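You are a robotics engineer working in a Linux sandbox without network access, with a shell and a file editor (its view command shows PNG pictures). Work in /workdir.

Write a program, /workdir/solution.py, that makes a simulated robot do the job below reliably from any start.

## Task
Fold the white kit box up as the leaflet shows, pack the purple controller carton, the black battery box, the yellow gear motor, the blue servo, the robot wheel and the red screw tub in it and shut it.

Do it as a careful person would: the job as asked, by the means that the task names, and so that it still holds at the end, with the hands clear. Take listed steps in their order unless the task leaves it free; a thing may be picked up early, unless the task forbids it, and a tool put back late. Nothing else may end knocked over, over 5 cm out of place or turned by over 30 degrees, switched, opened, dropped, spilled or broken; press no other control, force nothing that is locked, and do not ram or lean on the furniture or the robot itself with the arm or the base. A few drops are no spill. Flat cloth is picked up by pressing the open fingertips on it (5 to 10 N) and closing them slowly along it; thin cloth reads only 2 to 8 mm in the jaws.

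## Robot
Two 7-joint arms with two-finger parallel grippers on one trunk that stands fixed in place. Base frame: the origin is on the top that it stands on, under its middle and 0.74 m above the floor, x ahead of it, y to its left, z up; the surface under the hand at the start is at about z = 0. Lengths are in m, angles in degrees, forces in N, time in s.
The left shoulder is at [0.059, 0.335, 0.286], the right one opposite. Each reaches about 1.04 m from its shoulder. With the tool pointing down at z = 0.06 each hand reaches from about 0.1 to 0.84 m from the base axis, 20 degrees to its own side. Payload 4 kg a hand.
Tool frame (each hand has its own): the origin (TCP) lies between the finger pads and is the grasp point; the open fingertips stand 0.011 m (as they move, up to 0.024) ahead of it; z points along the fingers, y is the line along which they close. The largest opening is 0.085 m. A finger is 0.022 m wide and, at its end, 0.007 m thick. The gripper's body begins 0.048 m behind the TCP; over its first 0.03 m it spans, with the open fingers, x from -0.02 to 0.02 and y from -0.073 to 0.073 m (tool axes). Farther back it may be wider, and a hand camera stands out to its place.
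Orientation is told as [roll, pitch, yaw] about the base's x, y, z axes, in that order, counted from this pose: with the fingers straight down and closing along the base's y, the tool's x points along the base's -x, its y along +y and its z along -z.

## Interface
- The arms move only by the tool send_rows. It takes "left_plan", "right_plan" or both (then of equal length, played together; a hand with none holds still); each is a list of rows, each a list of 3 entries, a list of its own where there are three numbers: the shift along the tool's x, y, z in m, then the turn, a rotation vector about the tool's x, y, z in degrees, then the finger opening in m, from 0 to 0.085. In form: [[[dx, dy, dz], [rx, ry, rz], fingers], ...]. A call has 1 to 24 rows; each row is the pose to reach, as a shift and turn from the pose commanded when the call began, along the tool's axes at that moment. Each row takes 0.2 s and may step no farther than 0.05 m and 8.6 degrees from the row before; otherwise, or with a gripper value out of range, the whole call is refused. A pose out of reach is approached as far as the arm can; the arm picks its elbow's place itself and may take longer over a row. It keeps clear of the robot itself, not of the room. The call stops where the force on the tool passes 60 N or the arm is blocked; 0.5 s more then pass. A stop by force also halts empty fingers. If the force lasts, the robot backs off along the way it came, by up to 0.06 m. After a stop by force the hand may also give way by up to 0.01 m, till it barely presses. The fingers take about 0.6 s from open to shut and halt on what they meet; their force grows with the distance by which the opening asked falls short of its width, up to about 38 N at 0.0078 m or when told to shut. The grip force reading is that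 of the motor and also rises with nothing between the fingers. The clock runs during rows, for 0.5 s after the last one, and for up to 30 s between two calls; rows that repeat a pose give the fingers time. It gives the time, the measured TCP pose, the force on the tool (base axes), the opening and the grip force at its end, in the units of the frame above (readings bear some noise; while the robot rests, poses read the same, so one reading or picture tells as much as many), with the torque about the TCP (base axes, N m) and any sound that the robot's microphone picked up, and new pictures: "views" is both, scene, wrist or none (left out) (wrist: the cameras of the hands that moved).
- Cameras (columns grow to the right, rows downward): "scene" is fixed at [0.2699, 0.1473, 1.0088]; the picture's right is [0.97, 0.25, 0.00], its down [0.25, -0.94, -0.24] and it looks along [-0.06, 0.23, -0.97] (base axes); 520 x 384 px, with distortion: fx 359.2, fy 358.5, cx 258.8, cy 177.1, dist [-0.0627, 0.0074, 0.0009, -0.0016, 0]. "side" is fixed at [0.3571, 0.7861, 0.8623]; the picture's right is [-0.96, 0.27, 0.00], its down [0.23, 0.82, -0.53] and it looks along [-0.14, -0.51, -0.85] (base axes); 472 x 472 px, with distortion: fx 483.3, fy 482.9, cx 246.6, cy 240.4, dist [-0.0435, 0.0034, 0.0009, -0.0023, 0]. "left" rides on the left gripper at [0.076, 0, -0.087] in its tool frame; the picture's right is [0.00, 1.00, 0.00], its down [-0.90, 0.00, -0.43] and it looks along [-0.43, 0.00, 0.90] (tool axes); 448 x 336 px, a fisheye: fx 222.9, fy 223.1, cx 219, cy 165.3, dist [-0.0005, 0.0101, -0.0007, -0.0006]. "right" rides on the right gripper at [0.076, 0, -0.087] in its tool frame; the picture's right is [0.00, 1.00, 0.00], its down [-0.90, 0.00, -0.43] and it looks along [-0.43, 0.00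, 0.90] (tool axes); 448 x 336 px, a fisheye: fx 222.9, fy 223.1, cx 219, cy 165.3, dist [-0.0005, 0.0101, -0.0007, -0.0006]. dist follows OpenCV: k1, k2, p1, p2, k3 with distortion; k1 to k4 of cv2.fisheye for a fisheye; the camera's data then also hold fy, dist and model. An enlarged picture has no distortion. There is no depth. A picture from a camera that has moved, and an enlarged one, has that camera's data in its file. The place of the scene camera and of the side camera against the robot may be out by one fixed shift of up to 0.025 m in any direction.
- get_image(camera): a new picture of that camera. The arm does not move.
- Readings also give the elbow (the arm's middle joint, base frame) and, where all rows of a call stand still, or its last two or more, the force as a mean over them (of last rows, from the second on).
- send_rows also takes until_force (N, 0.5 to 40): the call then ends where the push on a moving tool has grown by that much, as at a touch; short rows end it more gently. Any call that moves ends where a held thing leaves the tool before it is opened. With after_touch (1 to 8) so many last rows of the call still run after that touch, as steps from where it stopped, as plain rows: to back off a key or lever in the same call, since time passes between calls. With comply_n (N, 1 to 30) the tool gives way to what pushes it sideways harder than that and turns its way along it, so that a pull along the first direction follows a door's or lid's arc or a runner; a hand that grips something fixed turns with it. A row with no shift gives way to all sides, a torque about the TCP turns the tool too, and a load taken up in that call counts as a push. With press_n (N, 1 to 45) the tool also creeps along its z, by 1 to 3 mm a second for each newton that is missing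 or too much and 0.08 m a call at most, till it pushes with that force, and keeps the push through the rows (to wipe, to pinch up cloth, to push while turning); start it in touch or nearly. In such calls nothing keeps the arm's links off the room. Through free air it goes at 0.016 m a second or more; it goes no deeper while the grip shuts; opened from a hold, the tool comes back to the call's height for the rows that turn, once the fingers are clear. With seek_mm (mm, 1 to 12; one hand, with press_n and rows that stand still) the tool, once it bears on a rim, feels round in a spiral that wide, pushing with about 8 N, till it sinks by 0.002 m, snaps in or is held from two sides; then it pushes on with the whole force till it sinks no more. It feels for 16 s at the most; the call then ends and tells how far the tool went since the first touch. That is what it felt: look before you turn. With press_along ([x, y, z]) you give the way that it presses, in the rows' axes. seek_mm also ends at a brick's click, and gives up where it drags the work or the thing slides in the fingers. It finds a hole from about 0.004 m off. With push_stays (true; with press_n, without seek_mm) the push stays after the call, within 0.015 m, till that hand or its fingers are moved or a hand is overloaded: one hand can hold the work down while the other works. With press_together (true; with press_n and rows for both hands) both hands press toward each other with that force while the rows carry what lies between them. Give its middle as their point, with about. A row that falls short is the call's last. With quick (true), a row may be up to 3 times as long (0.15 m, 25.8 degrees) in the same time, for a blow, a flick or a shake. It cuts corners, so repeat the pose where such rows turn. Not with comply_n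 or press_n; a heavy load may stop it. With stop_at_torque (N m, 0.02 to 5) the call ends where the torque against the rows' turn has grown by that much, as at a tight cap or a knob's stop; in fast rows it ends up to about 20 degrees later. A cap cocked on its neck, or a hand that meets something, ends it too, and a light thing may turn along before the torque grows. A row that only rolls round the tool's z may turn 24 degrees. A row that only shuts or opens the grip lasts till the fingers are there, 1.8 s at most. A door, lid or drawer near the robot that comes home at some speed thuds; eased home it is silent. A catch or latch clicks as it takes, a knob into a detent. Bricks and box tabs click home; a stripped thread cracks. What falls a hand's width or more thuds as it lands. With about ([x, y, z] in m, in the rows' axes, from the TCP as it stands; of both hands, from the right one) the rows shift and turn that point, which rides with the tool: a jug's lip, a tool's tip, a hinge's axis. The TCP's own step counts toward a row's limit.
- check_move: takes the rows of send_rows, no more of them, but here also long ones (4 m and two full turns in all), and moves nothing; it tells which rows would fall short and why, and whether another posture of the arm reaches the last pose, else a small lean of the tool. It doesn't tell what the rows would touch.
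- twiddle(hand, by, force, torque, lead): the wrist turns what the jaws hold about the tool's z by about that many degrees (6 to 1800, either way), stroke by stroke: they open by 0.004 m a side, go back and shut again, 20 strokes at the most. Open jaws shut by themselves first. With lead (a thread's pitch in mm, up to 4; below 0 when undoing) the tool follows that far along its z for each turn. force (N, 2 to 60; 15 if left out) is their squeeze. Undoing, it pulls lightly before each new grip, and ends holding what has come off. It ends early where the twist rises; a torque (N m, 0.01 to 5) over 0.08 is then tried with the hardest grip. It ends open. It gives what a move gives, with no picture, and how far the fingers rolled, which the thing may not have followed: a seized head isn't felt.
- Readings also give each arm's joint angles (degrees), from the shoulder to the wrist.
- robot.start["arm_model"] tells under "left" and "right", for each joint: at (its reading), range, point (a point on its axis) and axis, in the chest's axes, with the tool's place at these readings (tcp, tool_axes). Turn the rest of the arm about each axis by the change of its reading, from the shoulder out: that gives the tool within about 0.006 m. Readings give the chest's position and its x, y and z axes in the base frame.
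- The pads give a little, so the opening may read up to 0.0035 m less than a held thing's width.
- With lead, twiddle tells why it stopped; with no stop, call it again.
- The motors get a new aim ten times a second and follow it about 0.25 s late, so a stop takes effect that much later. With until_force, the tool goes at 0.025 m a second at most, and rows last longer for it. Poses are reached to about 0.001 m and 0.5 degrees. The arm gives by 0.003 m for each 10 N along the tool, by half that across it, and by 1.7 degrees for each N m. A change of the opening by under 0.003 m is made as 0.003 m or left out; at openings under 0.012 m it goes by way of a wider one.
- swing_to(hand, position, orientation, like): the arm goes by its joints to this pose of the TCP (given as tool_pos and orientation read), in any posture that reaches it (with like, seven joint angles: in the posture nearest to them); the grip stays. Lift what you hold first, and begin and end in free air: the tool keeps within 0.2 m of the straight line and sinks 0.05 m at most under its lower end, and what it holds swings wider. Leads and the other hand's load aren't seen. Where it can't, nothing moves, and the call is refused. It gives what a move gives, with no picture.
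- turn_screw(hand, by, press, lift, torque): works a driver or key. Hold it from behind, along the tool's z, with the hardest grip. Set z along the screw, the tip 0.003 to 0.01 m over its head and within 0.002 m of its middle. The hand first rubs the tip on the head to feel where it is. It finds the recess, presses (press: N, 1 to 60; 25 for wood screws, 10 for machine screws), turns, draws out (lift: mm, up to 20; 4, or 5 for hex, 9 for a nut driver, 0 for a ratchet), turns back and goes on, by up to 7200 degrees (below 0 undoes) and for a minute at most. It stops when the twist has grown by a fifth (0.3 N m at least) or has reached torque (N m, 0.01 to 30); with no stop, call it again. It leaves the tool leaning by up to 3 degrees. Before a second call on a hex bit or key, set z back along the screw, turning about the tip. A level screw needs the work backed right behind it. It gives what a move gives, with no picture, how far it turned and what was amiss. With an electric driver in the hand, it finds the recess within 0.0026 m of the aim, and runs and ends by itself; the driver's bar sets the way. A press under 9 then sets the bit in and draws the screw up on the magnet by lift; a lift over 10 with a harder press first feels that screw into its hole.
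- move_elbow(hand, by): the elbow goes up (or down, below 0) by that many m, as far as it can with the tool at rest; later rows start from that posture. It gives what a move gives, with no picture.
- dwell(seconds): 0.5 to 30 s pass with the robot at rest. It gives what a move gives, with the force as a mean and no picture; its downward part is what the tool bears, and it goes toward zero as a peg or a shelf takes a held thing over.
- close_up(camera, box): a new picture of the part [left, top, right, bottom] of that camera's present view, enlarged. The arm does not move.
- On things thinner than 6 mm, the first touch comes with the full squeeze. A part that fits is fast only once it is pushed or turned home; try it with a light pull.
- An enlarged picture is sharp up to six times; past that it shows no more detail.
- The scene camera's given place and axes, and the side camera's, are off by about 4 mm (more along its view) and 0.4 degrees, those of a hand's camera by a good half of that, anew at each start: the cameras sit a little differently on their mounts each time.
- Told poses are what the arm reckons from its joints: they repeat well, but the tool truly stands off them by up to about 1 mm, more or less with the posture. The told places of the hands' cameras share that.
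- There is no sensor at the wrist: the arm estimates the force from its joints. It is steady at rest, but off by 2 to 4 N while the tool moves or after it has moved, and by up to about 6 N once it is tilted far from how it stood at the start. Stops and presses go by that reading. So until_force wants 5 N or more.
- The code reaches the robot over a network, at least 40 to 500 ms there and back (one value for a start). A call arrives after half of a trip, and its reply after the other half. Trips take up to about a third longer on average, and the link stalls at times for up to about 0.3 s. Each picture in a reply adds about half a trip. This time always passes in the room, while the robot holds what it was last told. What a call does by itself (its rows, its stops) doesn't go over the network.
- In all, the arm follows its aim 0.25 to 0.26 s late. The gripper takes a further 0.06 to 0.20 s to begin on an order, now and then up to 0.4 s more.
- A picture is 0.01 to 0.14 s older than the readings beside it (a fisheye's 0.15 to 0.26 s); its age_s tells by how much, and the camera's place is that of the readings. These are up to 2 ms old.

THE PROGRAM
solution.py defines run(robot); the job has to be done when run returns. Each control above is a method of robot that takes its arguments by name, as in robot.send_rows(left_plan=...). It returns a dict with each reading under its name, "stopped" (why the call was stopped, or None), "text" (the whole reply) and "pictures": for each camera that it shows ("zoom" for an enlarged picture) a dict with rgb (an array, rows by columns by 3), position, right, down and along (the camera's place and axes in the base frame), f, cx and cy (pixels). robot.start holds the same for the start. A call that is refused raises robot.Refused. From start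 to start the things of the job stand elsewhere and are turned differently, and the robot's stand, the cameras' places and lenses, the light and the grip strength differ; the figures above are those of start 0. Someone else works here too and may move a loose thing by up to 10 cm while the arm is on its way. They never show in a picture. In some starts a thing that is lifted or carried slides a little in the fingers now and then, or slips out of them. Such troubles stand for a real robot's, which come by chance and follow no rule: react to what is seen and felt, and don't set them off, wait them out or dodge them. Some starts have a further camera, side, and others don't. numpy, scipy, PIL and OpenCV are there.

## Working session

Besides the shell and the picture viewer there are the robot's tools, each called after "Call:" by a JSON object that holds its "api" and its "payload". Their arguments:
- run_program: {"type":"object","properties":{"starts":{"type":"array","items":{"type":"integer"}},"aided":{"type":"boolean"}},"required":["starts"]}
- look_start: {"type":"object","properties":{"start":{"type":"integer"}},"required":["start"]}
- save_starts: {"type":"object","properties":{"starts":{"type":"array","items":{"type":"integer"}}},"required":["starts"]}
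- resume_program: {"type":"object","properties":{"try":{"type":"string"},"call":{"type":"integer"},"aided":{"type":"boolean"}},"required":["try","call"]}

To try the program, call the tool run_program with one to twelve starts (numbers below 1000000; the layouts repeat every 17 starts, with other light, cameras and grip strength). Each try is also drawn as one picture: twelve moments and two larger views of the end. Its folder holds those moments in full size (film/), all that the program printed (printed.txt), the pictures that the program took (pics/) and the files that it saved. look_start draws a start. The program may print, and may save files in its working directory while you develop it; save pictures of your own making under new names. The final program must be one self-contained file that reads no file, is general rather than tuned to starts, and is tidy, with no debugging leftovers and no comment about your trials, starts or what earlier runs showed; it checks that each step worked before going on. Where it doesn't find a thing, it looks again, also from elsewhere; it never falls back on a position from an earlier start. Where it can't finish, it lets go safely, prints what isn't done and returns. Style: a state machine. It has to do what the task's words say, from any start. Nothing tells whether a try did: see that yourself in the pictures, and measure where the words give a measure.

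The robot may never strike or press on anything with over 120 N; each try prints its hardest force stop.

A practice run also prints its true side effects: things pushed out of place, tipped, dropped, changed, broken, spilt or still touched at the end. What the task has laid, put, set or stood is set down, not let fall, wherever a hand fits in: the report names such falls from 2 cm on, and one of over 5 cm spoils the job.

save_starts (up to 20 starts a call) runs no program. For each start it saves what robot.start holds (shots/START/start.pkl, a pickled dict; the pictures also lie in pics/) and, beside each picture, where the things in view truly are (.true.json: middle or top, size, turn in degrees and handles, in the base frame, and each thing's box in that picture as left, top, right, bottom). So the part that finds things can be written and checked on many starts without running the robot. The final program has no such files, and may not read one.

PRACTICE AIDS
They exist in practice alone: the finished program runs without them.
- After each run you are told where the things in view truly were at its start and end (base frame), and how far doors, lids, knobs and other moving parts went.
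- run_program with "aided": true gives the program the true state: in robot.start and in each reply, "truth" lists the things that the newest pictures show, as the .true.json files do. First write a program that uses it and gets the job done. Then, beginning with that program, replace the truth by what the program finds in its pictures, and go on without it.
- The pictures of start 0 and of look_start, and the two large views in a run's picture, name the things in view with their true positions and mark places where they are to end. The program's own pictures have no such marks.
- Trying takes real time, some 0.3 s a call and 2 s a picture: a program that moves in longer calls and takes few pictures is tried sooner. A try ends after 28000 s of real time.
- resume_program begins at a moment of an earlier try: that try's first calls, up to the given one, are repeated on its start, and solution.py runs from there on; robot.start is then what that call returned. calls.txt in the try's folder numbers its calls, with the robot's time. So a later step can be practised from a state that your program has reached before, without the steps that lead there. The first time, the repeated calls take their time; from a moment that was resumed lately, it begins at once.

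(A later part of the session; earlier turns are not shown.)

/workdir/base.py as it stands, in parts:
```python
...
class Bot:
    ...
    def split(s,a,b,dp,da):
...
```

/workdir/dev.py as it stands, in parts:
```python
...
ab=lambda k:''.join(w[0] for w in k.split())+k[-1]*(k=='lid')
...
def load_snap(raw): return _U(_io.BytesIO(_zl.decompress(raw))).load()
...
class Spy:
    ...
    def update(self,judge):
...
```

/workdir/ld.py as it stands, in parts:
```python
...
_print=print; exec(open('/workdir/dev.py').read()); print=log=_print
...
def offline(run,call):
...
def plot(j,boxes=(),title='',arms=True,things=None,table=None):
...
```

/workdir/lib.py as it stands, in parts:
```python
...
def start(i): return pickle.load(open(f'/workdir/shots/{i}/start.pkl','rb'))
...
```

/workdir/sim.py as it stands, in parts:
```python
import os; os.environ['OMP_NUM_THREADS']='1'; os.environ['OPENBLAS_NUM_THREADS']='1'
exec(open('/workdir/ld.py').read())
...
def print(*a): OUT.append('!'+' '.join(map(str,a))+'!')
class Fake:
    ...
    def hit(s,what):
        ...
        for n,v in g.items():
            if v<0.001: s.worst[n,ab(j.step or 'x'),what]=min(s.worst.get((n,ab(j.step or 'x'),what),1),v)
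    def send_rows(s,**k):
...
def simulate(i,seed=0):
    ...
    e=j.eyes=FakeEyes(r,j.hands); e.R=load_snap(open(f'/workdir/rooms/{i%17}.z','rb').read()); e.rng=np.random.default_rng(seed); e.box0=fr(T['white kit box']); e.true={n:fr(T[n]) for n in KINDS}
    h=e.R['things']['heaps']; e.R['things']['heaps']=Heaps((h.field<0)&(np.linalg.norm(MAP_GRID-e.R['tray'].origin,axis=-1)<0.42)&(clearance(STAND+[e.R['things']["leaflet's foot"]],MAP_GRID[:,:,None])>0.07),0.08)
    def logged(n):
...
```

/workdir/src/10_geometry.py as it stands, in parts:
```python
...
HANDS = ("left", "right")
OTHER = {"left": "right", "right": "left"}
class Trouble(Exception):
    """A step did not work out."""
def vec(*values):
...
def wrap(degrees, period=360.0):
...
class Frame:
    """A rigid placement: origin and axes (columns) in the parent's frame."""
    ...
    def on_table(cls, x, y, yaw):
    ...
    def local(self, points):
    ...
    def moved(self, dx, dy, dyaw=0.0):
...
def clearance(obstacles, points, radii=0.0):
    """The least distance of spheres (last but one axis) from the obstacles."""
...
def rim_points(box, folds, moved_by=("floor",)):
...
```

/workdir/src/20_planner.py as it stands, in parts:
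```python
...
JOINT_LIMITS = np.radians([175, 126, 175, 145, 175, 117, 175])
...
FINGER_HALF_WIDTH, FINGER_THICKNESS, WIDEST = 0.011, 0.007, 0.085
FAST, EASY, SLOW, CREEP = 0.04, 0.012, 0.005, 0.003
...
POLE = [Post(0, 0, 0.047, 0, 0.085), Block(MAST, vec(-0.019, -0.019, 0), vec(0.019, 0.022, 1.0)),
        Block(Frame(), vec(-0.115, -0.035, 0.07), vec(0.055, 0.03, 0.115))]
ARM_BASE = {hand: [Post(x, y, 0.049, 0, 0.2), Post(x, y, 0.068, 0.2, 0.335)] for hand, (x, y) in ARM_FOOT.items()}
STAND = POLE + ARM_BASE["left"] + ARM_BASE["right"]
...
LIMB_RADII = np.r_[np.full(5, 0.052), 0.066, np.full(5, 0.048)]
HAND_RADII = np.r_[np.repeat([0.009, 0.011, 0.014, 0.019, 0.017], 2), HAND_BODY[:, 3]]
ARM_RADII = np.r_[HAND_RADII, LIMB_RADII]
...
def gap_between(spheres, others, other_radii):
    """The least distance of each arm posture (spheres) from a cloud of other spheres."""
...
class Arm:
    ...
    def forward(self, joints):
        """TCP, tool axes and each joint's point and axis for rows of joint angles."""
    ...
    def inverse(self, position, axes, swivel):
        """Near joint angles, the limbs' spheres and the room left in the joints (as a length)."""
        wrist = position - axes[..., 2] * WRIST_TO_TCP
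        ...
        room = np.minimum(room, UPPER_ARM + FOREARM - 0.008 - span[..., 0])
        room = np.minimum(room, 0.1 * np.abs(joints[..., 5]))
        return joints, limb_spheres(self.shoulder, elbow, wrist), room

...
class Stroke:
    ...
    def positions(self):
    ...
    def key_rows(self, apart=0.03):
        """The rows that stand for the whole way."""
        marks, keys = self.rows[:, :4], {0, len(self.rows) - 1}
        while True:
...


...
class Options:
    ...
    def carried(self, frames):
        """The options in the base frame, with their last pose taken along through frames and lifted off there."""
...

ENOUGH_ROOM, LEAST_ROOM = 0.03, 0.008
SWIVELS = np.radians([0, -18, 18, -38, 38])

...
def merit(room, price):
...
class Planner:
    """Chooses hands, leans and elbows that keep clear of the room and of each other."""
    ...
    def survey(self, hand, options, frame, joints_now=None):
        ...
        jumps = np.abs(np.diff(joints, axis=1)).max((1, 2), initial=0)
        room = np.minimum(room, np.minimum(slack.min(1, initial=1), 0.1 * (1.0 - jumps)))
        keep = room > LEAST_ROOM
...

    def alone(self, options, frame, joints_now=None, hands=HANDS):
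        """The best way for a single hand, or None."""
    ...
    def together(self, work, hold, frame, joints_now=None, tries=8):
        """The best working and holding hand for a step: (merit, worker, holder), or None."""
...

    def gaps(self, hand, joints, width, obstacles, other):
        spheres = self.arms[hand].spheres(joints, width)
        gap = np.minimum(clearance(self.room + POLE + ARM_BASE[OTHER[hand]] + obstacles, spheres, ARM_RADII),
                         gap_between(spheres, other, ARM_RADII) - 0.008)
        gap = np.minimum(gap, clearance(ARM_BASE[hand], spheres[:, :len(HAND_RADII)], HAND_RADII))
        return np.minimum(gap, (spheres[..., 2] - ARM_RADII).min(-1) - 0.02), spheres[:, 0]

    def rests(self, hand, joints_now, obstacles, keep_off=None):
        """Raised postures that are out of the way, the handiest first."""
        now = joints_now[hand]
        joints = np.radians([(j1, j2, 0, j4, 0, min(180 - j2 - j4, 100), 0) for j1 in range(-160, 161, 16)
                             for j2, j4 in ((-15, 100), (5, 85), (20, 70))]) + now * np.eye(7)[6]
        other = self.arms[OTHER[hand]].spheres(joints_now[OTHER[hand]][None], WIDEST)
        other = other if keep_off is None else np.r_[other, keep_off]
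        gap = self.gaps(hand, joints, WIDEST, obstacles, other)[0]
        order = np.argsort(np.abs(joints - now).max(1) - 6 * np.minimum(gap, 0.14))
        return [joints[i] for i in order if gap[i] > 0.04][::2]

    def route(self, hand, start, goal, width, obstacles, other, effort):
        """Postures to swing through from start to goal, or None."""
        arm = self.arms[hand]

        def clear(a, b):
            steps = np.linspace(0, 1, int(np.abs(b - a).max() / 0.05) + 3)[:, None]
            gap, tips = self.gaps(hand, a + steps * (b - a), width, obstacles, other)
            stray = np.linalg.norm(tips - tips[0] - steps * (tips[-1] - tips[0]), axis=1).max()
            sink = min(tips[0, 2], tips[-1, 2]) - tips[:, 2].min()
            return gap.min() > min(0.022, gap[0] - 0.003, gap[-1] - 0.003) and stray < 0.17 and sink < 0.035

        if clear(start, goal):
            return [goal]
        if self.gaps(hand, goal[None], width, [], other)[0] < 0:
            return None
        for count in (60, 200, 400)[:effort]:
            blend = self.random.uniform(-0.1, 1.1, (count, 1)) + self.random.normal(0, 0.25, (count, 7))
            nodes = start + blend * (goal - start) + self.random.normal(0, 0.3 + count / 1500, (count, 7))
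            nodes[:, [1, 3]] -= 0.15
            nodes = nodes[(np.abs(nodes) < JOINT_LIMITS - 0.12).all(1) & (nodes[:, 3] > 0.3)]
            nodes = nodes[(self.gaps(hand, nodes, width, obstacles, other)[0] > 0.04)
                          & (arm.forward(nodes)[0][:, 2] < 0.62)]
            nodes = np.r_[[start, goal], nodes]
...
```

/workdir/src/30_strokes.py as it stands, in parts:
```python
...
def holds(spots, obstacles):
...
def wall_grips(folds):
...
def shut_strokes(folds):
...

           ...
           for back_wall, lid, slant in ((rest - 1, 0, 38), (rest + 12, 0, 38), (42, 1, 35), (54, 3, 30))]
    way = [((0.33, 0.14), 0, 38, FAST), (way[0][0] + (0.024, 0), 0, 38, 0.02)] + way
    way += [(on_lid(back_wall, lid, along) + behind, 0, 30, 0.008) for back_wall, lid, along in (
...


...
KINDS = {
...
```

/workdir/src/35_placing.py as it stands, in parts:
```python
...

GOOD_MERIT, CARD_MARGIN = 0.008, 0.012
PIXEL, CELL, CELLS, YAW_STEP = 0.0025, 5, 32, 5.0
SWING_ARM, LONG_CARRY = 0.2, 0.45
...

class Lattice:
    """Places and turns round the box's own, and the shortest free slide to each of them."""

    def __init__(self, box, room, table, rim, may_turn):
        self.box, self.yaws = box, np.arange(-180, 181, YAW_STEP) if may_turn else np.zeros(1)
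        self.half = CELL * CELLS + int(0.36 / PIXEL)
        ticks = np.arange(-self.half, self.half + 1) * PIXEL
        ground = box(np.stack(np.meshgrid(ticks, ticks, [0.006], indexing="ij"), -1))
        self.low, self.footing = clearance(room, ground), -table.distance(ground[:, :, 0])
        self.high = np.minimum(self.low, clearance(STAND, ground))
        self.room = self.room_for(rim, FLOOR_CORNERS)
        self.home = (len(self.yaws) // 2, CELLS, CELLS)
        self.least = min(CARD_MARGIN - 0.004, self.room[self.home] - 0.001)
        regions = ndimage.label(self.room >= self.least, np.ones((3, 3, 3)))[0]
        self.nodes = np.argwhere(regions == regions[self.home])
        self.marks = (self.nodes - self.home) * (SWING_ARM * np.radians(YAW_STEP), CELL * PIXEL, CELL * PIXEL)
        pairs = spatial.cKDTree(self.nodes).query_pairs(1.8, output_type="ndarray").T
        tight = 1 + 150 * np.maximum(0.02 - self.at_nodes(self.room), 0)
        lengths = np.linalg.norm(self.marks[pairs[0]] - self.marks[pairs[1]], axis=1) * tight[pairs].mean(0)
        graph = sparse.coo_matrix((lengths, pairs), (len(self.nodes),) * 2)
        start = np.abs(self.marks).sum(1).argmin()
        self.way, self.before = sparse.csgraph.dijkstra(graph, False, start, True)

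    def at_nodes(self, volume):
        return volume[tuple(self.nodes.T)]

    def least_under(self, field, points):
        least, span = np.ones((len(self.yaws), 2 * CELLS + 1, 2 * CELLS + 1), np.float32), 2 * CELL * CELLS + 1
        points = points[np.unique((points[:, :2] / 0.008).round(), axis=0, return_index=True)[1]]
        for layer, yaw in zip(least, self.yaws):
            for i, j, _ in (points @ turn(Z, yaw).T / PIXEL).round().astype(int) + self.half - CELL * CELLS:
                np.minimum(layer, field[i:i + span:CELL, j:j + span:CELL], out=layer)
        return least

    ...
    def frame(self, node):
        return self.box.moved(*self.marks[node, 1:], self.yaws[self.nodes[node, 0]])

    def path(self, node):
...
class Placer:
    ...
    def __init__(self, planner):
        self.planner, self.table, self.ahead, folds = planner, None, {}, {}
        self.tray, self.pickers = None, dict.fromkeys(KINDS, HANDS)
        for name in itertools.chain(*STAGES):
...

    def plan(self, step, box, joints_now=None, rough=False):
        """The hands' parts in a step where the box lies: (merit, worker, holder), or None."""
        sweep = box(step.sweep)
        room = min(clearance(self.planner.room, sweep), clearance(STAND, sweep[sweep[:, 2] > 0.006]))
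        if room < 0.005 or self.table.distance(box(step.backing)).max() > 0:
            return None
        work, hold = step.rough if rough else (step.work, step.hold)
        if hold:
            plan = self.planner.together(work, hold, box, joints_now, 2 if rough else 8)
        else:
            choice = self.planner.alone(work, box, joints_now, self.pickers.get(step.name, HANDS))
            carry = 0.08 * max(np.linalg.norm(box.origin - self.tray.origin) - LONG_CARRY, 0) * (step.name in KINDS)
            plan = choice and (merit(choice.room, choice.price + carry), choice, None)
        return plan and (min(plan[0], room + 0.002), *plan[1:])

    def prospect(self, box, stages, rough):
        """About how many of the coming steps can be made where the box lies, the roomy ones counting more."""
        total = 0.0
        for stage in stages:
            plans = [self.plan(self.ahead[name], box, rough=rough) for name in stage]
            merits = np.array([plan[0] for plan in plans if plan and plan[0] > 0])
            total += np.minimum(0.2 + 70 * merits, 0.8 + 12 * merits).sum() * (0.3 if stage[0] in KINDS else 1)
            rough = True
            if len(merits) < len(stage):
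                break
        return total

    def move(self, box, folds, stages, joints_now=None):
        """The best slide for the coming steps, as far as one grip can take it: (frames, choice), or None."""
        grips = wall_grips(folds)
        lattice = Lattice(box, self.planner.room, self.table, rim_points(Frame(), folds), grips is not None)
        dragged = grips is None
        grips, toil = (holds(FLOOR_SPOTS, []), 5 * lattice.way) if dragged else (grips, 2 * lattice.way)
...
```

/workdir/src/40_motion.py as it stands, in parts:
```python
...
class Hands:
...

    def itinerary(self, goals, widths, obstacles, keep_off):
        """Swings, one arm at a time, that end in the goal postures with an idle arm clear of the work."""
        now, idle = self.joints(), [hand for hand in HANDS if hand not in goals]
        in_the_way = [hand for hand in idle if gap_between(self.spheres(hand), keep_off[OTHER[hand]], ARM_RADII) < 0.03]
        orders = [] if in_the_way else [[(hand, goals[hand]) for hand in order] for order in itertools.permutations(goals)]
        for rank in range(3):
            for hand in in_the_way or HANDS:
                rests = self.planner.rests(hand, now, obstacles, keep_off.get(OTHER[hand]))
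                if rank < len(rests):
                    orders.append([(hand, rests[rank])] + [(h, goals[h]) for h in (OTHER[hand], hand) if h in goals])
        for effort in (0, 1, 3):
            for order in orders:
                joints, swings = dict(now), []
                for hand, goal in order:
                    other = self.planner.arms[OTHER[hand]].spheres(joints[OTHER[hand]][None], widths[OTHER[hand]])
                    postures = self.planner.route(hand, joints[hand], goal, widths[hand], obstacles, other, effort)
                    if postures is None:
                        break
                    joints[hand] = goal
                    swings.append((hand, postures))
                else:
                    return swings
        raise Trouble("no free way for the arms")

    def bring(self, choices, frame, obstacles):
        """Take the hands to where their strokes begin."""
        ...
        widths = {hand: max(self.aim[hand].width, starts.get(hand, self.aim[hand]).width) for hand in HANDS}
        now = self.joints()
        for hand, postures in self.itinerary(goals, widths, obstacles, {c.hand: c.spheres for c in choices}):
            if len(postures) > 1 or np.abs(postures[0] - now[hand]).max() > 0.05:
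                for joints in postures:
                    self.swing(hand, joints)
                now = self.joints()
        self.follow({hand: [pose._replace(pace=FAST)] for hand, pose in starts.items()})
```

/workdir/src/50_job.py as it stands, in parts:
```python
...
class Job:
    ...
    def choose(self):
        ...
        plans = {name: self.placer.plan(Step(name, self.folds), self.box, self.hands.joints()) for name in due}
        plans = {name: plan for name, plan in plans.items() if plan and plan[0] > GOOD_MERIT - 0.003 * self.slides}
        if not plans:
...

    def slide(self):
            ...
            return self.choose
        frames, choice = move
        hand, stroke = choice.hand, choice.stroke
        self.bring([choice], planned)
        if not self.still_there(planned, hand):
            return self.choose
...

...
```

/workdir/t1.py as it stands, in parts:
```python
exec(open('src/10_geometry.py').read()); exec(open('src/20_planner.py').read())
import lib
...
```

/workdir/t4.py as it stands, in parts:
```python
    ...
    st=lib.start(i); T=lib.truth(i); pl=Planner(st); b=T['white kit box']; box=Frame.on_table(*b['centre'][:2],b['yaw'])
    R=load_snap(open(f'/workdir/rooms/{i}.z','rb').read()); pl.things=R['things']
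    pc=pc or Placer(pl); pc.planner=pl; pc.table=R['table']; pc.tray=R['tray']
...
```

```bash
cd /workdir && python3 - <<'E'
p='src/20_planner.py'; s=open(p).read()
a=s.index('    def gaps(')
s=s[:a]+'''    def gaps(self, hand, joints, width, obstacles, other):
        """How much room an arm has in each of some postures."""
        spheres = self.arms[hand].spheres(joints, width)
        gripper, upper_arm = spheres[:, :len(HAND_RADII)], spheres[:, len(HAND_RADII):len(HAND_RADII) + 4]
        own = np.linalg.norm(gripper[:, :, None] - upper_arm[:, None], axis=-1) - HAND_RADII[:, None] - LIMB_RADII[0]
        return np.minimum.reduce([
            clearance(self.room + POLE + ARM_BASE[OTHER[hand]] + obstacles, spheres, ARM_RADII),
            gap_between(spheres, other, ARM_RADII) - 0.008, clearance(ARM_BASE[hand], gripper, HAND_RADII), own.min((1, 2)),
            (spheres[..., 2] - ARM_RADII).min(-1) - 0.02, HIGHEST_HAND - gripper[..., 2].max(-1)])

    def rests(self, hand, joints_now, obstacles, keep_off):
        """Raised postures that are out of the way: the handiest, then those that are farther off."""
        now = joints_now[hand]
        joints = np.radians([(j1, j2, 0, j4, 0, min(180 - j2 - j4, 100), 0) for j1 in range(-160, 161, 16)
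                             for j2, j4 in ((-35, 120), (-15, 100), (5, 85), (20, 70))]) + now * np.eye(7)[6]
        gap = self.gaps(hand, joints, WIDEST, obstacles, keep_off)
        apart = gap_between(self.arms[hand].spheres(joints, WIDEST), keep_off, ARM_RADII)
        costs = np.abs(joints - now).max(1) - 6 * np.minimum(gap, 0.08) + 99 * (gap < 0.035)
        picks = dict.fromkeys(np.argmin(costs - 10 * np.minimum(apart, wanted)) for wanted in (0.1, 0.2, 0.35))
        return [joints[i] for i in picks if gap[i] >= 0.035]


class Router:
    """Finds an arm's way between two postures, while the other arm stands still."""

    def __init__(self, planner, hand, start, goal, *scene):
        self.arm, self.random, self.ends = planner.arms[hand], planner.random, np.array([start, goal])
        self.gaps = lambda joints: planner.gaps(hand, joints, *scene)
        self.end_gaps = self.gaps(self.ends)

    def towards(self, a, b):
        """The last free posture on the straight way from a to b."""
        way = np.linspace(a, b, int(np.abs(b - a).sum() / 0.06) + 3)
        off_ends = np.abs(way[:, None] - self.ends).max(-1)
        blocked = self.gaps(way) < np.minimum((self.end_gaps - 0.003 + 0.04 * off_ends).min(1), SWING_ROOM)
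        return way[max(blocked.argmax() - 2, 0)] if blocked.any() else b

    def grow(self, rounds):
        """Grow a tree of postures from each end till the two meet; each posture is kept with its way from the root."""
        trees = [[[end]] for end in self.ends]
        for count in range(rounds):
            aim = self.ends[count // 2 % 2] + self.random.uniform(0, 1) * (self.ends.mean(0) - self.ends[count // 2 % 2])
            aim = aim + self.random.normal(0, 0.4 + min(count / 150, 0.8), 7) - 0.15 * vec(0, 1, 0, 1, 0, 0, 0)
            aim, ways = np.clip(aim, 0.12 - JOINT_LIMITS, JOINT_LIMITS - 0.12), []
            aim[3] = max(aim[3], 0.3)
            for tree in trees[::(-1) ** count]:
                way = tree[np.argmin(np.linalg.norm([way[-1] for way in tree] - aim, axis=1))]
                reached = self.towards(way[-1], aim)
                ways.append(way + [reached])
                if np.abs(reached - way[-1]).max() > 0.08:
                    tree.append(ways[-1])
                met, aim = reached is aim, reached
            if met:
                return (ways[0] + ways[1][-2::-1])[::(-1) ** count]
        return None

    def shortened(self, way):
        for _ in range(40):
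            marks = np.r_[0, np.cumsum(np.linalg.norm(np.diff(way, axis=0), axis=1) + 1e-9)]
            cuts = np.sort(np.clip(self.random.uniform(-0.3, 1.3, 2), 0, 1)) * marks[-1]
            a, b = np.array([np.interp(cuts, marks, angles) for angles in np.transpose(way)]).T
            kept = [p for p, mark in zip(way, marks) if mark < cuts[0]] + [a, b] + [p for p, mark in zip(way, marks) if mark > cuts[1]]
            if len(kept) <= len(way) and self.towards(a, b) is b:
                way = kept
        return way

    def legs(self, a, b):
        """A straight way in parts over which the tool neither strays nor sinks much."""
        tips = self.arm.forward(np.linspace(a, b, 9))[0]
        stray = np.linalg.norm(tips - np.linspace(tips[0], tips[-1], 9), axis=1).max()
        if stray < 0.15 and min(tips[0, 2], tips[-1, 2]) - tips[:, 2].min() < 0.03:
            return [b]
        return self.legs(a, (a + b) / 2) + self.legs((a + b) / 2, b)

    def route(self, rounds):
        """Postures to swing through, or None."""
        way = list(self.ends)
        if self.end_gaps[1] < 0:
            return None
        if self.towards(*way) is not way[1]:
            way = self.grow(rounds)
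            way = way and self.shortened(way)
        return way and [posture for a, b in zip(way, way[1:]) for posture in self.legs(a, b)]
'''
s=s.replace('''ENOUGH_ROOM, LEAST_ROOM = 0.03, 0.008
''','''ENOUGH_ROOM, SWING_ROOM, LEAST_ROOM, HIGHEST_HAND = 0.03, 0.022, 0.008, 0.82
''')
open(p,'w').write(s)
p='src/40_motion.py'; s=open(p).read()
a=s.index('    def itinerary('); b=s.index('    def bring(')
s=s[:a]+'''    def itinerary(self, goals, widths, obstacles, keep_off):
        """Swings, one arm at a time, that end in the goal postures with an idle arm clear of the work."""
        now, idle = self.joints(), [hand for hand in HANDS if hand not in goals]
        in_the_way = [hand for hand in idle if gap_between(self.spheres(hand), keep_off[OTHER[hand]], ARM_RADII) < 0.03]
        rests = {hand: self.planner.rests(hand, now, obstacles, np.r_[self.spheres(OTHER[hand]), keep_off[OTHER[hand]]])
                 for hand in HANDS}
        beginnings = [[]] + [[(hand, rests[hand][rank])] for rank in range(3) for hand in HANDS if rank < len(rests[hand])]
        beginnings += [[(hand, rests[hand][-1]) for hand in order] for order in (HANDS, HANDS[::-1]) if all(rests.values())]
        orders = [first + [(hand, goals[hand]) for hand in order] for first in beginnings for order in itertools.permutations(goals)
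                  if set(in_the_way) <= set(dict(first)) and not (first and first[-1][0] == order[0] and len(goals) > 1)]
        for rounds in (0, 40, 400):
            for order in orders:
                joints, swings = dict(now), []
                for hand, goal in order:
                    other = self.planner.arms[OTHER[hand]].spheres(joints[OTHER[hand]][None], widths[OTHER[hand]])
                    postures = Router(self.planner, hand, joints[hand], goal, widths[hand], obstacles, other).route(rounds)
                    if postures is None:
                        break
                    joints[hand] = goal
                    swings.append((hand, postures))
                else:
                    return swings
        raise Trouble("no free way for the arms")

'''+s[b:]
s=s.replace('''        now = self.joints()
        for hand, postures in self.itinerary(goals, widths, obstacles, {c.hand: c.spheres for c in choices}):
            if len(postures) > 1 or np.abs(postures[0] - now[hand]).max() > 0.05:
                for joints in postures:
                    self.swing(hand, joints)
                now = self.joints()
''','''        keep_off = {**{hand: self.spheres(hand) for hand in HANDS}, **{choice.hand: choice.spheres for choice in choices}}
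        for hand, postures in self.itinerary(goals, widths, obstacles, keep_off):
            for joints in postures:
                if np.abs(joints - self.joints()[hand]).max() > 0.03:
                    self.swing(hand, joints)
''')
open(p,'w').write(s)
E
cat > q3.py <<'E'
exec(open('/workdir/ld.py').read())
for c in sys.argv[1:]:
    run,call=c.split(':'); j=offline(run,call)
    plans={n:j.placer.plan(Step(n,j.folds),j.box,j.hands.joints()) for n in j.stages()[0]}; n=max(plans,key=lambda n:plans[n][0] if plans[n] else -1); p=plans[n]
    if not p: print(c,'no plan'); continue
    def swing(h,q): print('   ',h,np.degrees(q).round()); j.hands.reading[h+'_joint angles']=np.degrees(q)
    j.hands.swing=swing; j.hands.follow=lambda *a:0
    print(c,n,p[0]); t=time.time()
    try: j.bring([x for x in p[1:] if x],j.box)
    except Trouble as e: print(e)
    print(time.time()-t)
E
python3 q3.py sim:0 sim:100 sim:200 042_start17:223 042_start29:269;  cat o1.txt | tail -n +6; tail -n +4 o2.txt
```

```text
sim:0 lid 0.00586632288775607
    right [ 67.  44.   7.  63.   1.  75. -19.]
    right [138.  -4.  32. 116.   4.  92. -43.]
    right [144.  -3.  29. 115.   3.  94. -40.]
    right [156.  -9.  14. 111.   5.  96. -20.]
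    right [144.   5.   0.  85.   0.  90. -12.]
    left [ 37.  36. -36.  91.  18.  96. -55.]
    left [ 63.  52. -51.  93.  26.  97. -87.]
3.0282528400421143
sim:100 lid 0.012325588881508222
    right [148.  -8.  26. 105.  -1.  93.  95.]
    right [139.  -6.  15.  91.  -0.  93. 102.]
    right [141.  -7.  10.  88.   1.  92. 107.]
    right [144.   5.   0.  85.   0.  90. 101.]
    left [ 60.  32.  16.  96. -12.  79.  -6.]
    left [ 66.  36.  19.  95. -12.  79.  -7.]
    left [ 90.  47.  25.  91.  -1.  93. -31.]
1.735548973083496
sim:200 back wall 0.02603429167552434
    right [ 32. -15.   0. 100.   0.  95.  82.]
    left [ -5.  23.   0. 123.   8.  48.  24.]
0.028243064880371094
042_start17:223 front wall 0.0008727968471891612
    right [160.  20.   0.  70.   0.  90. -73.]
    left [160.  20.   0.  70.   0.  90.  42.]
    right [ 125.   13.  -26.   63.   -6.   67. -122.]
    right [ 122.   12.  -29.   62.   -7.   65. -129.]
    right [  88.  -11.  -56.   91.  -33.   84. -101.]
    right [ 61. -13. -60.  79. -22.  81. -83.]
    right [ 35. -48. -48.  99. -30.  91. -55.]
    right [ -5. -47. -14. 102.   3.  88. -34.]
    right [-21. -53. -51.  98.  36.  76. -10.]
    right [-25. -55. -29. 117.  57.  92.  22.]
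    right [-43. -62. -16. 110.  61. 110.  43.]
    right [-40. -59.  -6. 109.  57. 108.  34.]
    right [-56.  -9.  69. 108.  -2.  79. -70.]
    right [-131.   21.    0.  128.   -4.   55.  -95.]
    left [159. -11.  -5.  87.  -1.  82.  41.]
    left [145. -17.  19. 105.  26.  93.  62.]
    left [131. -23.  43. 123.  52. 104.  82.]
    left [111.  36.  15.  60.  -5.  79.  80.]
    left [107.  36.  11.  62.  -7.  77.  77.]
    left [100.  42.  -8.  70.   3.  61.  91.]
    left [ 95.  46. -25.  78.  15.  46. 110.]
35.09352493286133
042_start29:269 tuck flap 0.01450003121211205
    right [134.  10. -62. 132.  25.  50. 123.]
    right [121.   4. -64. 129.  32.  67. 126.]
    right [ 93.  -3. -26. 116.  47.  99. 150.]
    right [ 97.  -8. -15. 118.  46.  94. 149.]
    right [ 91.   7. -11.  96.  16.  87. 152.]
    right [ 80.   5.   0.  85.   0.  90. 151.]
    left [144.  45.  25.  87.  14.  36. 110.]
    right [ 24. -50.   3.  98.  -9. 100. 146.]
    right [  9. -62.  35.  78. -34. 110. 126.]
    right [-25. -58.  33.  58. -27. 109. 161.]
    right [-42. -50.  52.  64. -26. 110. 168.]
    right [-45. -49.  69.  76. -32. 110. 168.]
    right [-61. -32.  73.  93. -35.  92. 153.]
    right [-120.   23.   45.  127.  -19.   51.  110.]
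23.945437908172607
8 0 OK t=770 cpu=96 ls:l8 [18,22,44 7s] rs:l12 rfe:l23 lfe:r12 [10,16,40 3s] lbe:r10 [15,20,5 3s] rbe:r5 [17,21,11 7s] fw:r5 [18,16,11 8s] iw:r8 rw:r10 [14,8,-43 5s] tf:l21 [15,11,-43 6s] lw:l10 + + + [17,11,-44 1s] + !yellow gear motor: no free way for the arms! !yellow gear motor: no free way for the arms! + + bw:l20 ld:l12 {'stand rs rows': -40, 'stand rfe rows': -4, 'arms lbe swing': -45, 'stand lbe swing': -12}
```

```bash
cd /workdir && pkill -f sim.py; python3 - <<'E'
s=open('sim.py').read()
s=s.replace("            if v<0.001: s.worst","            if v<-0.004 and os.environ.get('DBG'):\n                _print(n,j.step,what,round(v*1000),{h:np.degrees(s.q[h]).round() for h in HANDS}); _print([(c.hand,c.room,np.degrees(c.joints).round()) for c in j.plan[1:] if c]); _tb.print_stack(limit=7); sys.exit()\n            if v<0.001: s.worst")
open('sim.py','w').write(s)
E
DBG=1 timeout 200 python3 sim.py 8 2>&1 | grep -v "^    " | cut -c1-220 & DBG=1 timeout 200 python3 sim.py 11 2>&1 | grep -v "^    " | cut -c1-220; wait
```

```text
  File "/workdir/sim.py", line 81, in simulate
  File "/workdir/src/50_job.py", line 32, in run
  File "/workdir/sim.py", line 72, in g
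  File "/workdir/src/50_job.py", line 186, in fold
  File "/workdir/src/40_motion.py", line 62, in follow
  File "/workdir/sim.py", line 42, in send_rows
  File "/workdir/sim.py", line 27, in hit
stand right front ear rows -8 {'left': array([ 17.,  25.,   0., 118.,   6.,  52.,  15.]), 'right': array([ 112.,   47.,   35.,  115.,   77.,   -7., -117.])}
[('left', np.float64(0.030203721704709648), array([[ 17.,  25.,  -0., 118.,   6.,  51.,  15.],
  File "/workdir/sim.py", line 81, in simulate
  File "/workdir/src/50_job.py", line 32, in run
  File "/workdir/sim.py", line 72, in g
  File "/workdir/src/50_job.py", line 186, in fold
  File "/workdir/src/40_motion.py", line 62, in follow
  File "/workdir/sim.py", line 42, in send_rows
  File "/workdir/sim.py", line 27, in hit
stand right side rows -28 {'left': array([  5.,  22.,   0., 127.,  17.,  52., -67.]), 'right': array([114.,  50.,  34., 114.,  76.,  -5.,  58.])}
[('left', np.float64(0.019491996221173393), array([[  5.,  22.,  -0., 127.,  17.,  52., -68.],
```

```bash
cd /workdir && python3 - <<'E'
p='src/20_planner.py'; s=open(p).read()
s=s.replace('''        room = np.minimum(room, 0.1 * np.abs(joints[..., 5]))
''','''        room = np.minimum(room, 0.1 * (joints[..., 5] * np.sign(joints[..., :1, 5]) - 0.2))
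''')
s=s.replace('''        """Near joint angles, the limbs' spheres and the room left in the joints (as a length)."""''','''        """For ways of poses: near joint angles, the limbs' spheres and the room left in the joints (as a length)."""''')
open(p,'w').write(s)

p='src/35_placing.py'; s=open(p).read()
a=s.index('    def plan(self'); b=s.index('    def move(')
s=s[:a]+'''    def plan(self, step, box, joints_now=None, rough=False):
        """The hands' parts in a step where the box lies: (merit, worker, holder), or None."""
        sweep = box(step.sweep)
        room = min(clearance(self.planner.room, sweep), clearance(STAND, sweep[sweep[:, 2] > 0.006]))
        if room < 0.005 or self.table.distance(box(step.backing)).max() > 0:
            return None
        work, hold = step.rough if rough else (step.work, step.hold)
        if hold:
            plan = self.planner.together(work, hold, box, joints_now, 2 if rough else 8)
        else:
            choice = self.planner.alone(work, box, joints_now, self.pickers.get(step.name, HANDS))
            plan = choice and (merit(choice.room, choice.price), choice, None)
        if plan and step.name == "back wall":
            sequel = self.plan(self.ahead["lid"], box, rough=rough)
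            plan = sequel and (min(plan[0], sequel[0] - 0.002), *plan[1:])
        return plan and (min(plan[0], room + 0.002), *plan[1:])

    def prospect(self, box, stages, rough):
        """About how many of the coming steps can be made where the box lies, the roomy ones counting more."""
        total = 0.0
        for stage in stages:
            plans = [self.plan(self.ahead[name], box, rough=rough) for name in stage]
            merits = np.array([plan[0] for plan in plans if plan and plan[0] > 0])
            carry = max(np.linalg.norm(box.origin - self.tray.origin) - LONG_CARRY, 0)
            weight = 0.3 / (1 + 8 * carry) if stage[0] in KINDS else 1
            total += np.minimum(0.2 + 70 * merits, 0.8 + 12 * merits).sum() * weight
            rough = True
            if len(merits) < len(stage):
                break
        return total

'''+s[b:]
open(p,'w').write(s)
E
cat > q4.py <<'E'
import os; os.environ['OMP_NUM_THREADS']='1'; os.environ['OPENBLAS_NUM_THREADS']='1'
exec(open('/workdir/ld.py').read())
# where can a step be made at all, in a layout?
i=int(sys.argv[1]); st=lib.start(27 if i==10 else i); pl=Planner(st); R=load_snap(open(f'/workdir/rooms/{i}.z','rb').read()); pl.things=R['things']
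h=pl.things['heaps']; pl.things['heaps']=Heaps((h.field<0)&(np.linalg.norm(MAP_GRID-R['tray'].origin,axis=-1)<0.42)&(clearance(STAND+[pl.things["leaflet's foot"]],MAP_GRID[:,:,None])>0.07),0.08)
pc=Placer(pl); pc.table=R['table']; pc.tray=R['tray']; rng=np.random.default_rng(0); ims=[]
class J: pass
j=J(); folds={}
for name in itertools.chain(*STAGES):
    if ab(name) in sys.argv[2:]:
        rim=rim_points(Frame(),folds); found=[]; n=0; t=time.time()
        while n<700:
            b=Frame.on_table(*pc.table.frame(rng.uniform(-1,1,3)*pc.table.half)[:2],rng.uniform(0,360)); p=b(rim)
            if min(clearance(pl.room,p),clearance(STAND,p[p[:,2]>0.006]),-pc.table.distance(b(FLOOR_CORNERS)).max())<0.008: continue
            n+=1; r=pc.plan(pc.ahead[name],b,rough=True)
            if r and r[0]>0.002: found.append((r[0],b))
        im=plot(j,[(Frame(X*9),{})],f'{i} {name} {len(found)}',False,pl.things,pc.table)
        for m,b in found:
            px=lambda p:tuple(np.int32(((p[0]-MAP_TICKS[0])/MAP_STEP-90,len(MAP_TICKS)-1-(p[1]-MAP_TICKS[0])/MAP_STEP-70)))
            c=(0,120,0) if m>0.008 else (0,140,255); cv2.line(im,px(b.origin),px(b(Y*0.06)),c,1); cv2.circle(im,px(b.origin),2,c,-1)
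        ims.append(im[20:320,20:330]); cv2.putText(ims[-1],f'{i} {name} {len(found)}',(3,14),0,0.5,(0,0,0),1)
    folds.update(outcomes(name)[-1])
cv2.imwrite(f'v/f{i}.png',np.hstack(ims))
E
time (python3 q4.py 5 ls iw lw bw ld & python3 q4.py 13 ls iw lw bw ld; wait) && python3 -c "
import cv2,numpy as np
cv2.imwrite('v/a.png',np.vstack([cv2.imread('v/f5.png'),cv2.imread('v/f13.png')]))"
```

```text
real	1m19.784s
user	2m29.131s
sys	0m6.258s
```

View /workdir/v/a.png

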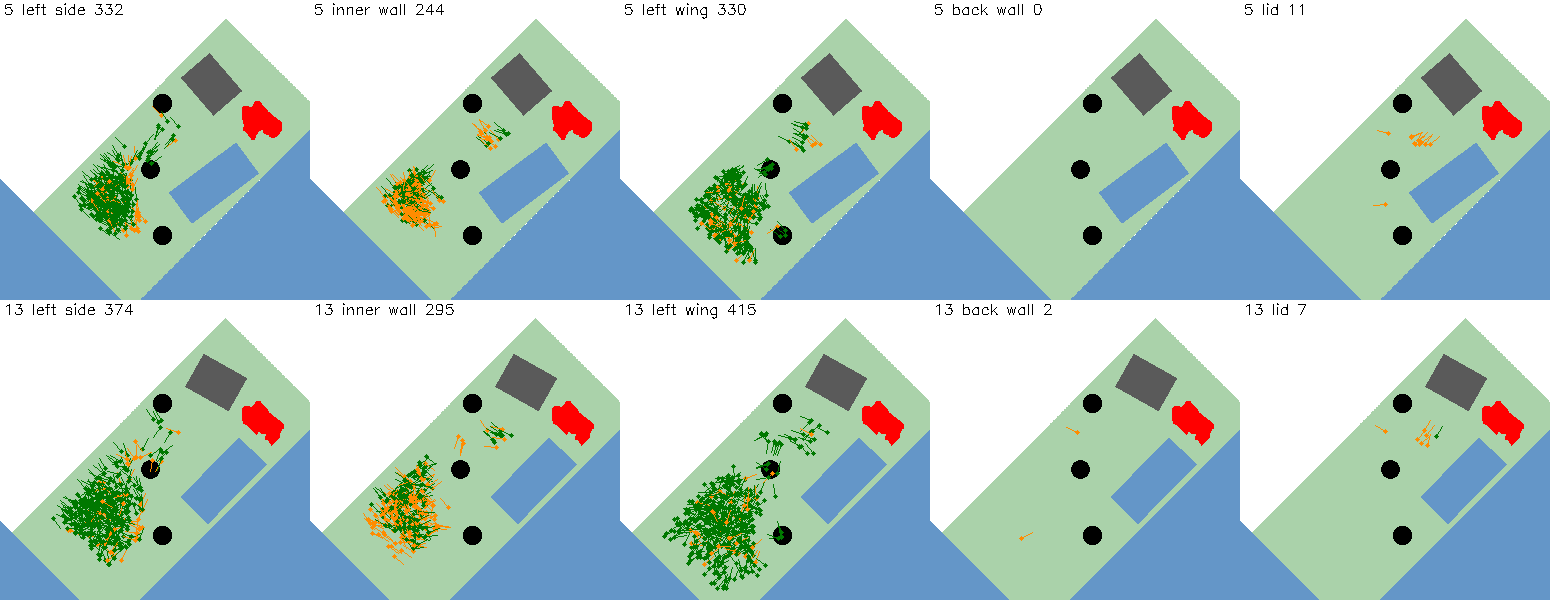

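```bash
cd /workdir && cat > q5.py <<'E'
exec(open('/workdir/ld.py').read())
i=5; st=lib.start(i); pl=Planner(st); R=load_snap(open(f'/workdir/rooms/{i}.z','rb').read()); pl.things=R['things']; del pl.things['heaps']
pc=Placer(pl); pc.table=R['table']; pc.tray=R['tray']; o=pc.ahead['lid'].work
print(o.strokes[0].key_rows(),(o.room.reshape(3,7,2)[0].T*1000).round(),(o.prices.reshape(3,7,2)[0,:,0]*1000).round())
for yaw in range(0,360,45):
    b=Frame.on_table(-0.28,-0.12,yaw); out=[]
    for h in HANDS:
        hands=b(o.spheres); r1=clearance(pl.room+STAND,hands,HAND_RADII).min(1)
        sw=np.tile(SWIVELS,len(r1)); ix=np.repeat(np.arange(len(r1)),5)
        q,limbs,slack=pl.arms[h].inverse(b(o.positions[ix]),b.axes@o.axes[ix],sw[:,None]); jump=0.1*(1-np.abs(np.diff(q,axis=1)).max((1,2)))
        r2=clearance(pl.room+POLE+ARM_BASE[OTHER[h]],limbs,LIMB_RADII).min(1)
        A=np.array([o.room[ix],r1[ix],slack.min(1),jump,r2]); k=A.min(0).argmax(); out.append('%s %s %s'%(h[0],(A[:,k]*1000).round().astype(int),np.degrees(q[k][slack[k].argmin()]).round().astype(int)))
    print(yaw,*out)
E
python3 q5.py
```

```text
[0, 2, 4, 5, 6, 7, 8, 9, 10, 12, 13, 17, 19] [[76. 76. 76. 75. 75. 72. 72.]
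 [76. 76. 76. 75. 75. 72. 72.]] [0. 1. 1. 3. 3. 7. 7.]
0 l [ 72  54 -18  21  -8] [131  82 -18   6  39 124  58] r [ 75   0 -40 -50 -55] [ 106   80    0    6  -39  118 -126]
45 l [ 76 112 -26  43  25] [175  79  38   6 -11 127 -30] r [  72    2 -169   28  -11] [ 131   83    0    5  -41  124 -113]
90 l [  72    9 -150   -4   76] [165  83  18   5  30 111 129] r [  76 -166 -172   20 -117] [168  80   0   5  25 128 -64]
135 l [  72 -275 -339    6 -164] [139  83   0   4  41 125 113] r [  72 -275 -100   54 -219] [180  83 -38   5  30 142 -64]
180 l [  72  -54 -236   30  -44] [ 97  83   0   5 -45 117  58] r [  72  -54 -126 -446  -26] [127  34 -31 162 -21 -61  62]
225 l [ 76 -58 -70  29 -71] [ 84  79   0   5 -36 114  37] r [ 72 -79 -73 -55 -55] [ 29  60   0 166 -88  19 125]
270 l [ 76 -26  53  17 -26] [133  59   0  48  10  82 -45] r [ 76 -17  19 -15   4] [ 98  30 -36 127 -38  23  -1]
315 l [ 72 -43   0  22 -28] [ 14  40 -65 145 -21  33  -1] r [ 72  -2 -37  45 -42] [ 108   73   40   32  -32  131 -119]
```

```bash
cd /workdir && python3 - <<'E'
p='src/30_strokes.py'; s=open(p).read()
s=s.replace('''    way = [((0.33, 0.14), 0, 38, FAST), (way[0][0] + (0.024, 0), 0, 38, 0.02)] + way''','''    way = [(way[0][0] + (0.036, 0.085), 0, 15, FAST), (way[0][0] + (0.024, 0), 0, 38, 0.015)] + way''')
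open(p,'w').write(s)
p='src/20_planner.py'; s=open(p).read()
s=s.replace('''        marks, keys = self.rows[:, :4], {0, len(self.rows) - 1}''','''        marks, keys = np.c_[self.rows[:, :4], 0.1 * self.axes[:, :, 2]], {0, len(self.rows) - 1}''')
s=s.replace("0.1 * (1.0 - jumps)","0.1 * (1.1 - jumps)")
open(p,'w').write(s)
E
python3 q5.py; (python3 q4.py 5 bw ld & python3 q4.py 12 bw ld; wait) && python3 -c "
import cv2,numpy as np
cv2.imwrite('v/a.png',np.hstack([cv2.imread('v/f5.png'),cv2.imread('v/f12.png')]))"
```

```text
[0, 2, 4, 5, 6, 7, 8, 9, 10, 11, 12, 15, 17, 19] [[76. 76. 76. 75. 75. 72. 72.]
 [76. 76. 76. 75. 75. 72. 72.]] [0. 1. 1. 3. 3. 7. 7.]
0 l [ 75  56 -10  21  12] [129  81   0   6  11 118  57] r [ 76 112 -40  24 -47] [119  86   0   6 -21 121  55]
45 l [ 76 142   3  49  13] [172  81  38  20  -9 109 -25] r [ 72   2 -89  21 -11] [ 131   89    0    5  -38  120 -108]
90 l [ 72  39 -73   1  72] [164  89  18   5  28 105 125] r [ 76 -97 -99  19 -57] [165  86   0   5  11 126 -72]
135 l [  72 -198 -259   23 -100] [139  88   0   5  39 121 108] r [  72 -198  -57   46 -153] [174  83   0   6   0 139 -51]
180 l [  72  -65 -157   18  -50] [ 98  89   0   5 -44 112  62] r [  72  -65 -126 -446  -37] [127  34 -31 162 -21 -61  62]
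225 l [ 76 -18 -48  43 -69] [ 91  86   0   6 -29 114  38] r [ 72 -39 -73 -69 -31] [ 41  62  20 166 -80  33 128]
270 l [ 76  -3  33  26 -40] [132  65   0  39   2  94 -44] r [ 76   5   6 -16  56] [171  30  35 103 -37  59 -28]
315 l [ 72  33 -32 -32  27] [165  53 -23 154  97  69 -82] r [ 72 -13  -6  41 -35] [ 178   60   45   78  -28   94 -179]
```

View /workdir/v/a.png

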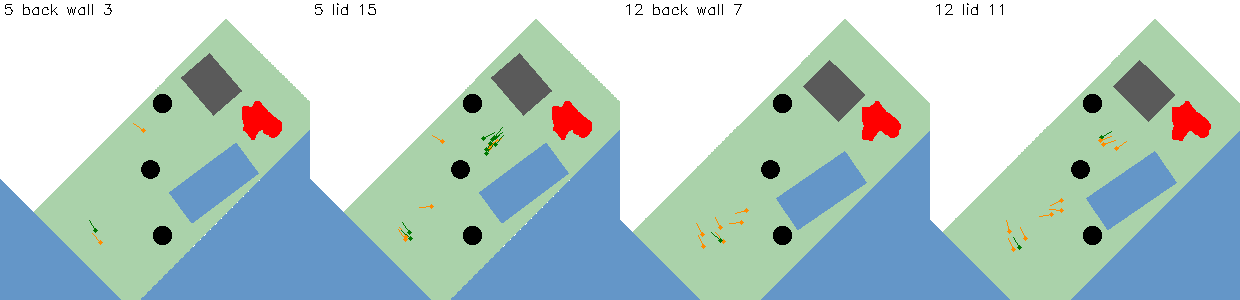

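```bash
cd /workdir && python3 - <<'E'
p='src/35_placing.py'; s=open(p).read()
a=s.index('class Lattice:'); b=s.index('    def at_nodes(')
s=s[:a]+'''class Lattice:
    """Places and turns of the box all over the table, and the shortest free slide to each of them."""

    def __init__(self, box, room, table, rim, may_turn):
        self.base, self.border = Frame(box.origin, table.frame.axes), int(0.36 / PIXEL)
        self.yaws = box.yaw - self.base.yaw + (np.arange(-200, 201, YAW_STEP) if may_turn else np.zeros(1))
        ends = np.array([[-1], [1]]) * (table.half[:2] - 0.06) - table.frame.local(box.origin)[:2]
        first, last = (np.array([np.minimum(ends[0], 0), np.maximum(ends[1], 0)]) / (CELL * PIXEL)).astype(int)
        self.span, home = CELL * (last - first) + 1, (len(self.yaws) // 2, *-first)
        ticks = [np.arange(CELL * a - self.border, CELL * b + self.border + 1) * PIXEL for a, b in zip(first, last)]
        ground = self.base(np.stack(np.meshgrid(*ticks, [0.006], indexing="ij"), -1))
        self.low, self.footing = clearance(room, ground), -table.distance(ground[:, :, 0])
        self.high = np.minimum(self.low, clearance(STAND, ground))
        self.room = self.room_for(rim, FLOOR_CORNERS)
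        passable = self.room >= CARD_MARGIN
        near_home = tuple(slice(max(i - 2, 0), i + 3) for i in home)
        passable[near_home] |= self.room[near_home] >= self.room[home]
        regions = ndimage.label(passable, np.ones((3, 3, 3)))[0]
        self.nodes = np.argwhere(regions == regions[home])
        self.marks = (self.nodes - home) * (SWING_ARM * np.radians(YAW_STEP), CELL * PIXEL, CELL * PIXEL)
        pairs = spatial.cKDTree(self.nodes).query_pairs(1.8, output_type="ndarray").T
        tight = 1 + 150 * np.maximum(0.02 - self.at_nodes(self.room), 0)
        lengths = np.linalg.norm(self.marks[pairs[0]] - self.marks[pairs[1]], axis=1) * tight[pairs].mean(0)
        graph = sparse.coo_matrix((lengths, pairs), (len(self.nodes),) * 2)
        start = np.abs(self.marks).sum(1).argmin()
        self.way, self.before = sparse.csgraph.dijkstra(graph, False, start, True)

'''+s[b:]
s=s.replace('''        least, span = np.ones((len(self.yaws), 2 * CELLS + 1, 2 * CELLS + 1), np.float32), 2 * CELL * CELLS + 1
''','''        least = np.ones((len(self.yaws), *(self.span // CELL + 1)))
''')
s=s.replace('''.round().astype(int) + self.half - CELL * CELLS:
                np.minimum(layer, field[i:i + span:CELL, j:j + span:CELL], out=layer)''','''.round().astype(int) + self.border:
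                np.minimum(layer, field[i:i + self.span[0]:CELL, j:j + self.span[1]:CELL], out=layer)''')
s=s.replace('''        return self.box.moved(*self.marks[node, 1:], self.yaws[self.nodes[node, 0]])
''','''        return self.base.moved(*self.marks[node, 1:], self.yaws[self.nodes[node, 0]])

    def around(self, frame, radius):
        swing = SWING_ARM * np.radians(wrap(self.yaws[self.nodes[:, 0]] + self.base.yaw - frame.yaw))
        offsets = np.c_[swing, self.marks[:, 1:] - self.base.local(frame.origin)[:2]]
        return np.flatnonzero(np.linalg.norm(offsets, axis=1) < radius)
''')
s=s.replace("PIXEL, CELL, CELLS, YAW_STEP = 0.0025, 5, 32, 5.0","PIXEL, CELL, YAW_STEP = 0.0025, 5, 5.0").replace("GOOD_MERIT, CARD_MARGIN = 0.008, 0.012","GOOD_MERIT, CARD_MARGIN = 0.008, 0.007")
s=s.replace("self.tray, self.pickers = None, dict.fromkeys(KINDS, HANDS)","self.tray, self.goal, self.pickers = None, None, dict.fromkeys(KINDS, HANDS)")
a=s.index('    def move(')
s=s[:a]+'''    def goals(self, lattice, stages, toil):
        """Nodes of the lattice at which the job can go on, the best first; the search widens till it finds a good one."""
        fits = [lattice.room_for(self.ahead[name].sweep, self.ahead[name].backing) for name in stages[0]]
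        fits = np.clip([lattice.at_nodes(np.minimum(fit, lattice.room)) - 0.004 for fit in fits], 0, 0.012).sum(0)
        rated = {}

        def rate(nodes, count, reach=1.0):
            nodes = np.array([node for node in nodes if fits[node] > 0 and node not in rated], int)
            chance = fits[nodes] * np.exp(-toil[nodes] / reach)
            for node in nodes[np.argsort(self.planner.random.exponential(size=len(nodes)) / chance)[:count]]:
                rated[node] = self.prospect(lattice.frame(node), stages, True)
            return sorted((node for node in rated if rated[node] > 0), key=lambda node: toil[node] - rated[node])

        if self.goal:
            rate(lattice.around(self.goal, 0.02), 8)
        for count, reach in ((70, 0.3), (140, 0.6), (400, 3.0), (1200, 9.0)):
            best = rate(range(len(fits)), count, reach)
            for rank in (2, 1, 0, 0)[max(3 - len(best), 0):] if best else ():
                best = rate(lattice.around(lattice.frame(best[rank]), 0.035), 8)
            if best and rated[best[0]] > 0.8 - count / 1000:
                break
        return best

    def move(self, box, folds, stages, joints_now=None):
        """The best slide for the coming steps, as far as one grip can take it: (frames, choice), or None."""
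        grips = wall_grips(folds)
        lattice = Lattice(box, self.planner.room, self.table, rim_points(Frame(), folds), grips is not None)
        goals = self.goals(lattice, stages, (2 if grips else 5) * lattice.way)
        for node in goals[:6]:
            corners, self.goal = lattice.path(node), lattice.frame(node)
            frames = frames_along(corners, 0.02) if grips else frames_along(corners[:2], 0.01)[:round(LONGEST_DRAG / 0.01) + 1]
            for share in (1, 0.8, 0.6, 0.4, 0.2) if len(frames) > 1 else ():
                part = frames[:max(2, round(share * len(frames)))]
                overshot = Frame(box.origin + DRAG_SLIP * (part[-1].origin - box.origin), box.axes)
                options = grips.carried(part[:-1:2] + part[-1:]) if grips else holds(FLOOR_SPOTS, []).carried([box, overshot])
                choice = self.planner.alone(options, Frame(), joints_now)
                if choice:
                    return part, choice
        return None
'''
open(p,'w').write(s)
p='src/50_job.py'; s=open(p).read()
s=s.replace("plan[0] > GOOD_MERIT - 0.003 * self.slides}","plan[0] > GOOD_MERIT - 0.006 * self.slides}")
s=s.replace('''        frames, choice = move
''','''        frames, choice = move
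        if apart(frames[-1], self.placer.goal, FLOOR_CORNERS) > 0.01:
            self.slides -= 0.7
''')
open(p,'w').write(s)
E
(python3 sim.py 5 13 0 8 9 > o1.txt 2>&1 &) ; (python3 sim.py 12 11 10 16 14 15 > o2.txt 2>&1 &); sleep 420; cat o1.txt o2.txt
```

```text
5 0 OK t=1004 cpu=284 [5,6,125 4s] rs:r18 [-1,2,145 22s] [-5,0,157 24s] [-20,-7,-161 29s] [-31,-12,-136 23s] ls:l12 lfe:l24 rbe:r22 lbe:r21 rfe:l20 fw:l19 [-32,-11,-134 14s] iw:r8 lw:r12 tf:r11 [-26,-7,-150 6s] rw:r6 + + + + + + [-26,-28,29 13s] bw:r12 ld:r12 {'stand bw rows': -23, 'stand bw swing': -24, 'stand ld rows': 0}
12 0 OK t=1009 cpu=329 [2,7,123 10s] rs:r19 [-1,4,129 28s] [-4,1,131 31s] [-16,-9,144 32s] [-22,-17,158 29s] ls:l0 rbe:r20 rfe:l16 lbe:r17 [-20,-17,160 16s] [-19,-18,160 17s] lfe:r0 fw:l14 [-20,-17,160 16s] iw:l8 tf:r14 !tuck flap: no free way for the arms! tf:r14 rw:l17 lw:r12 + + + + + + !yellow gear motor: no free way for the arms! [-24,-41,55 7s] bw:r8 ld:r8 
```

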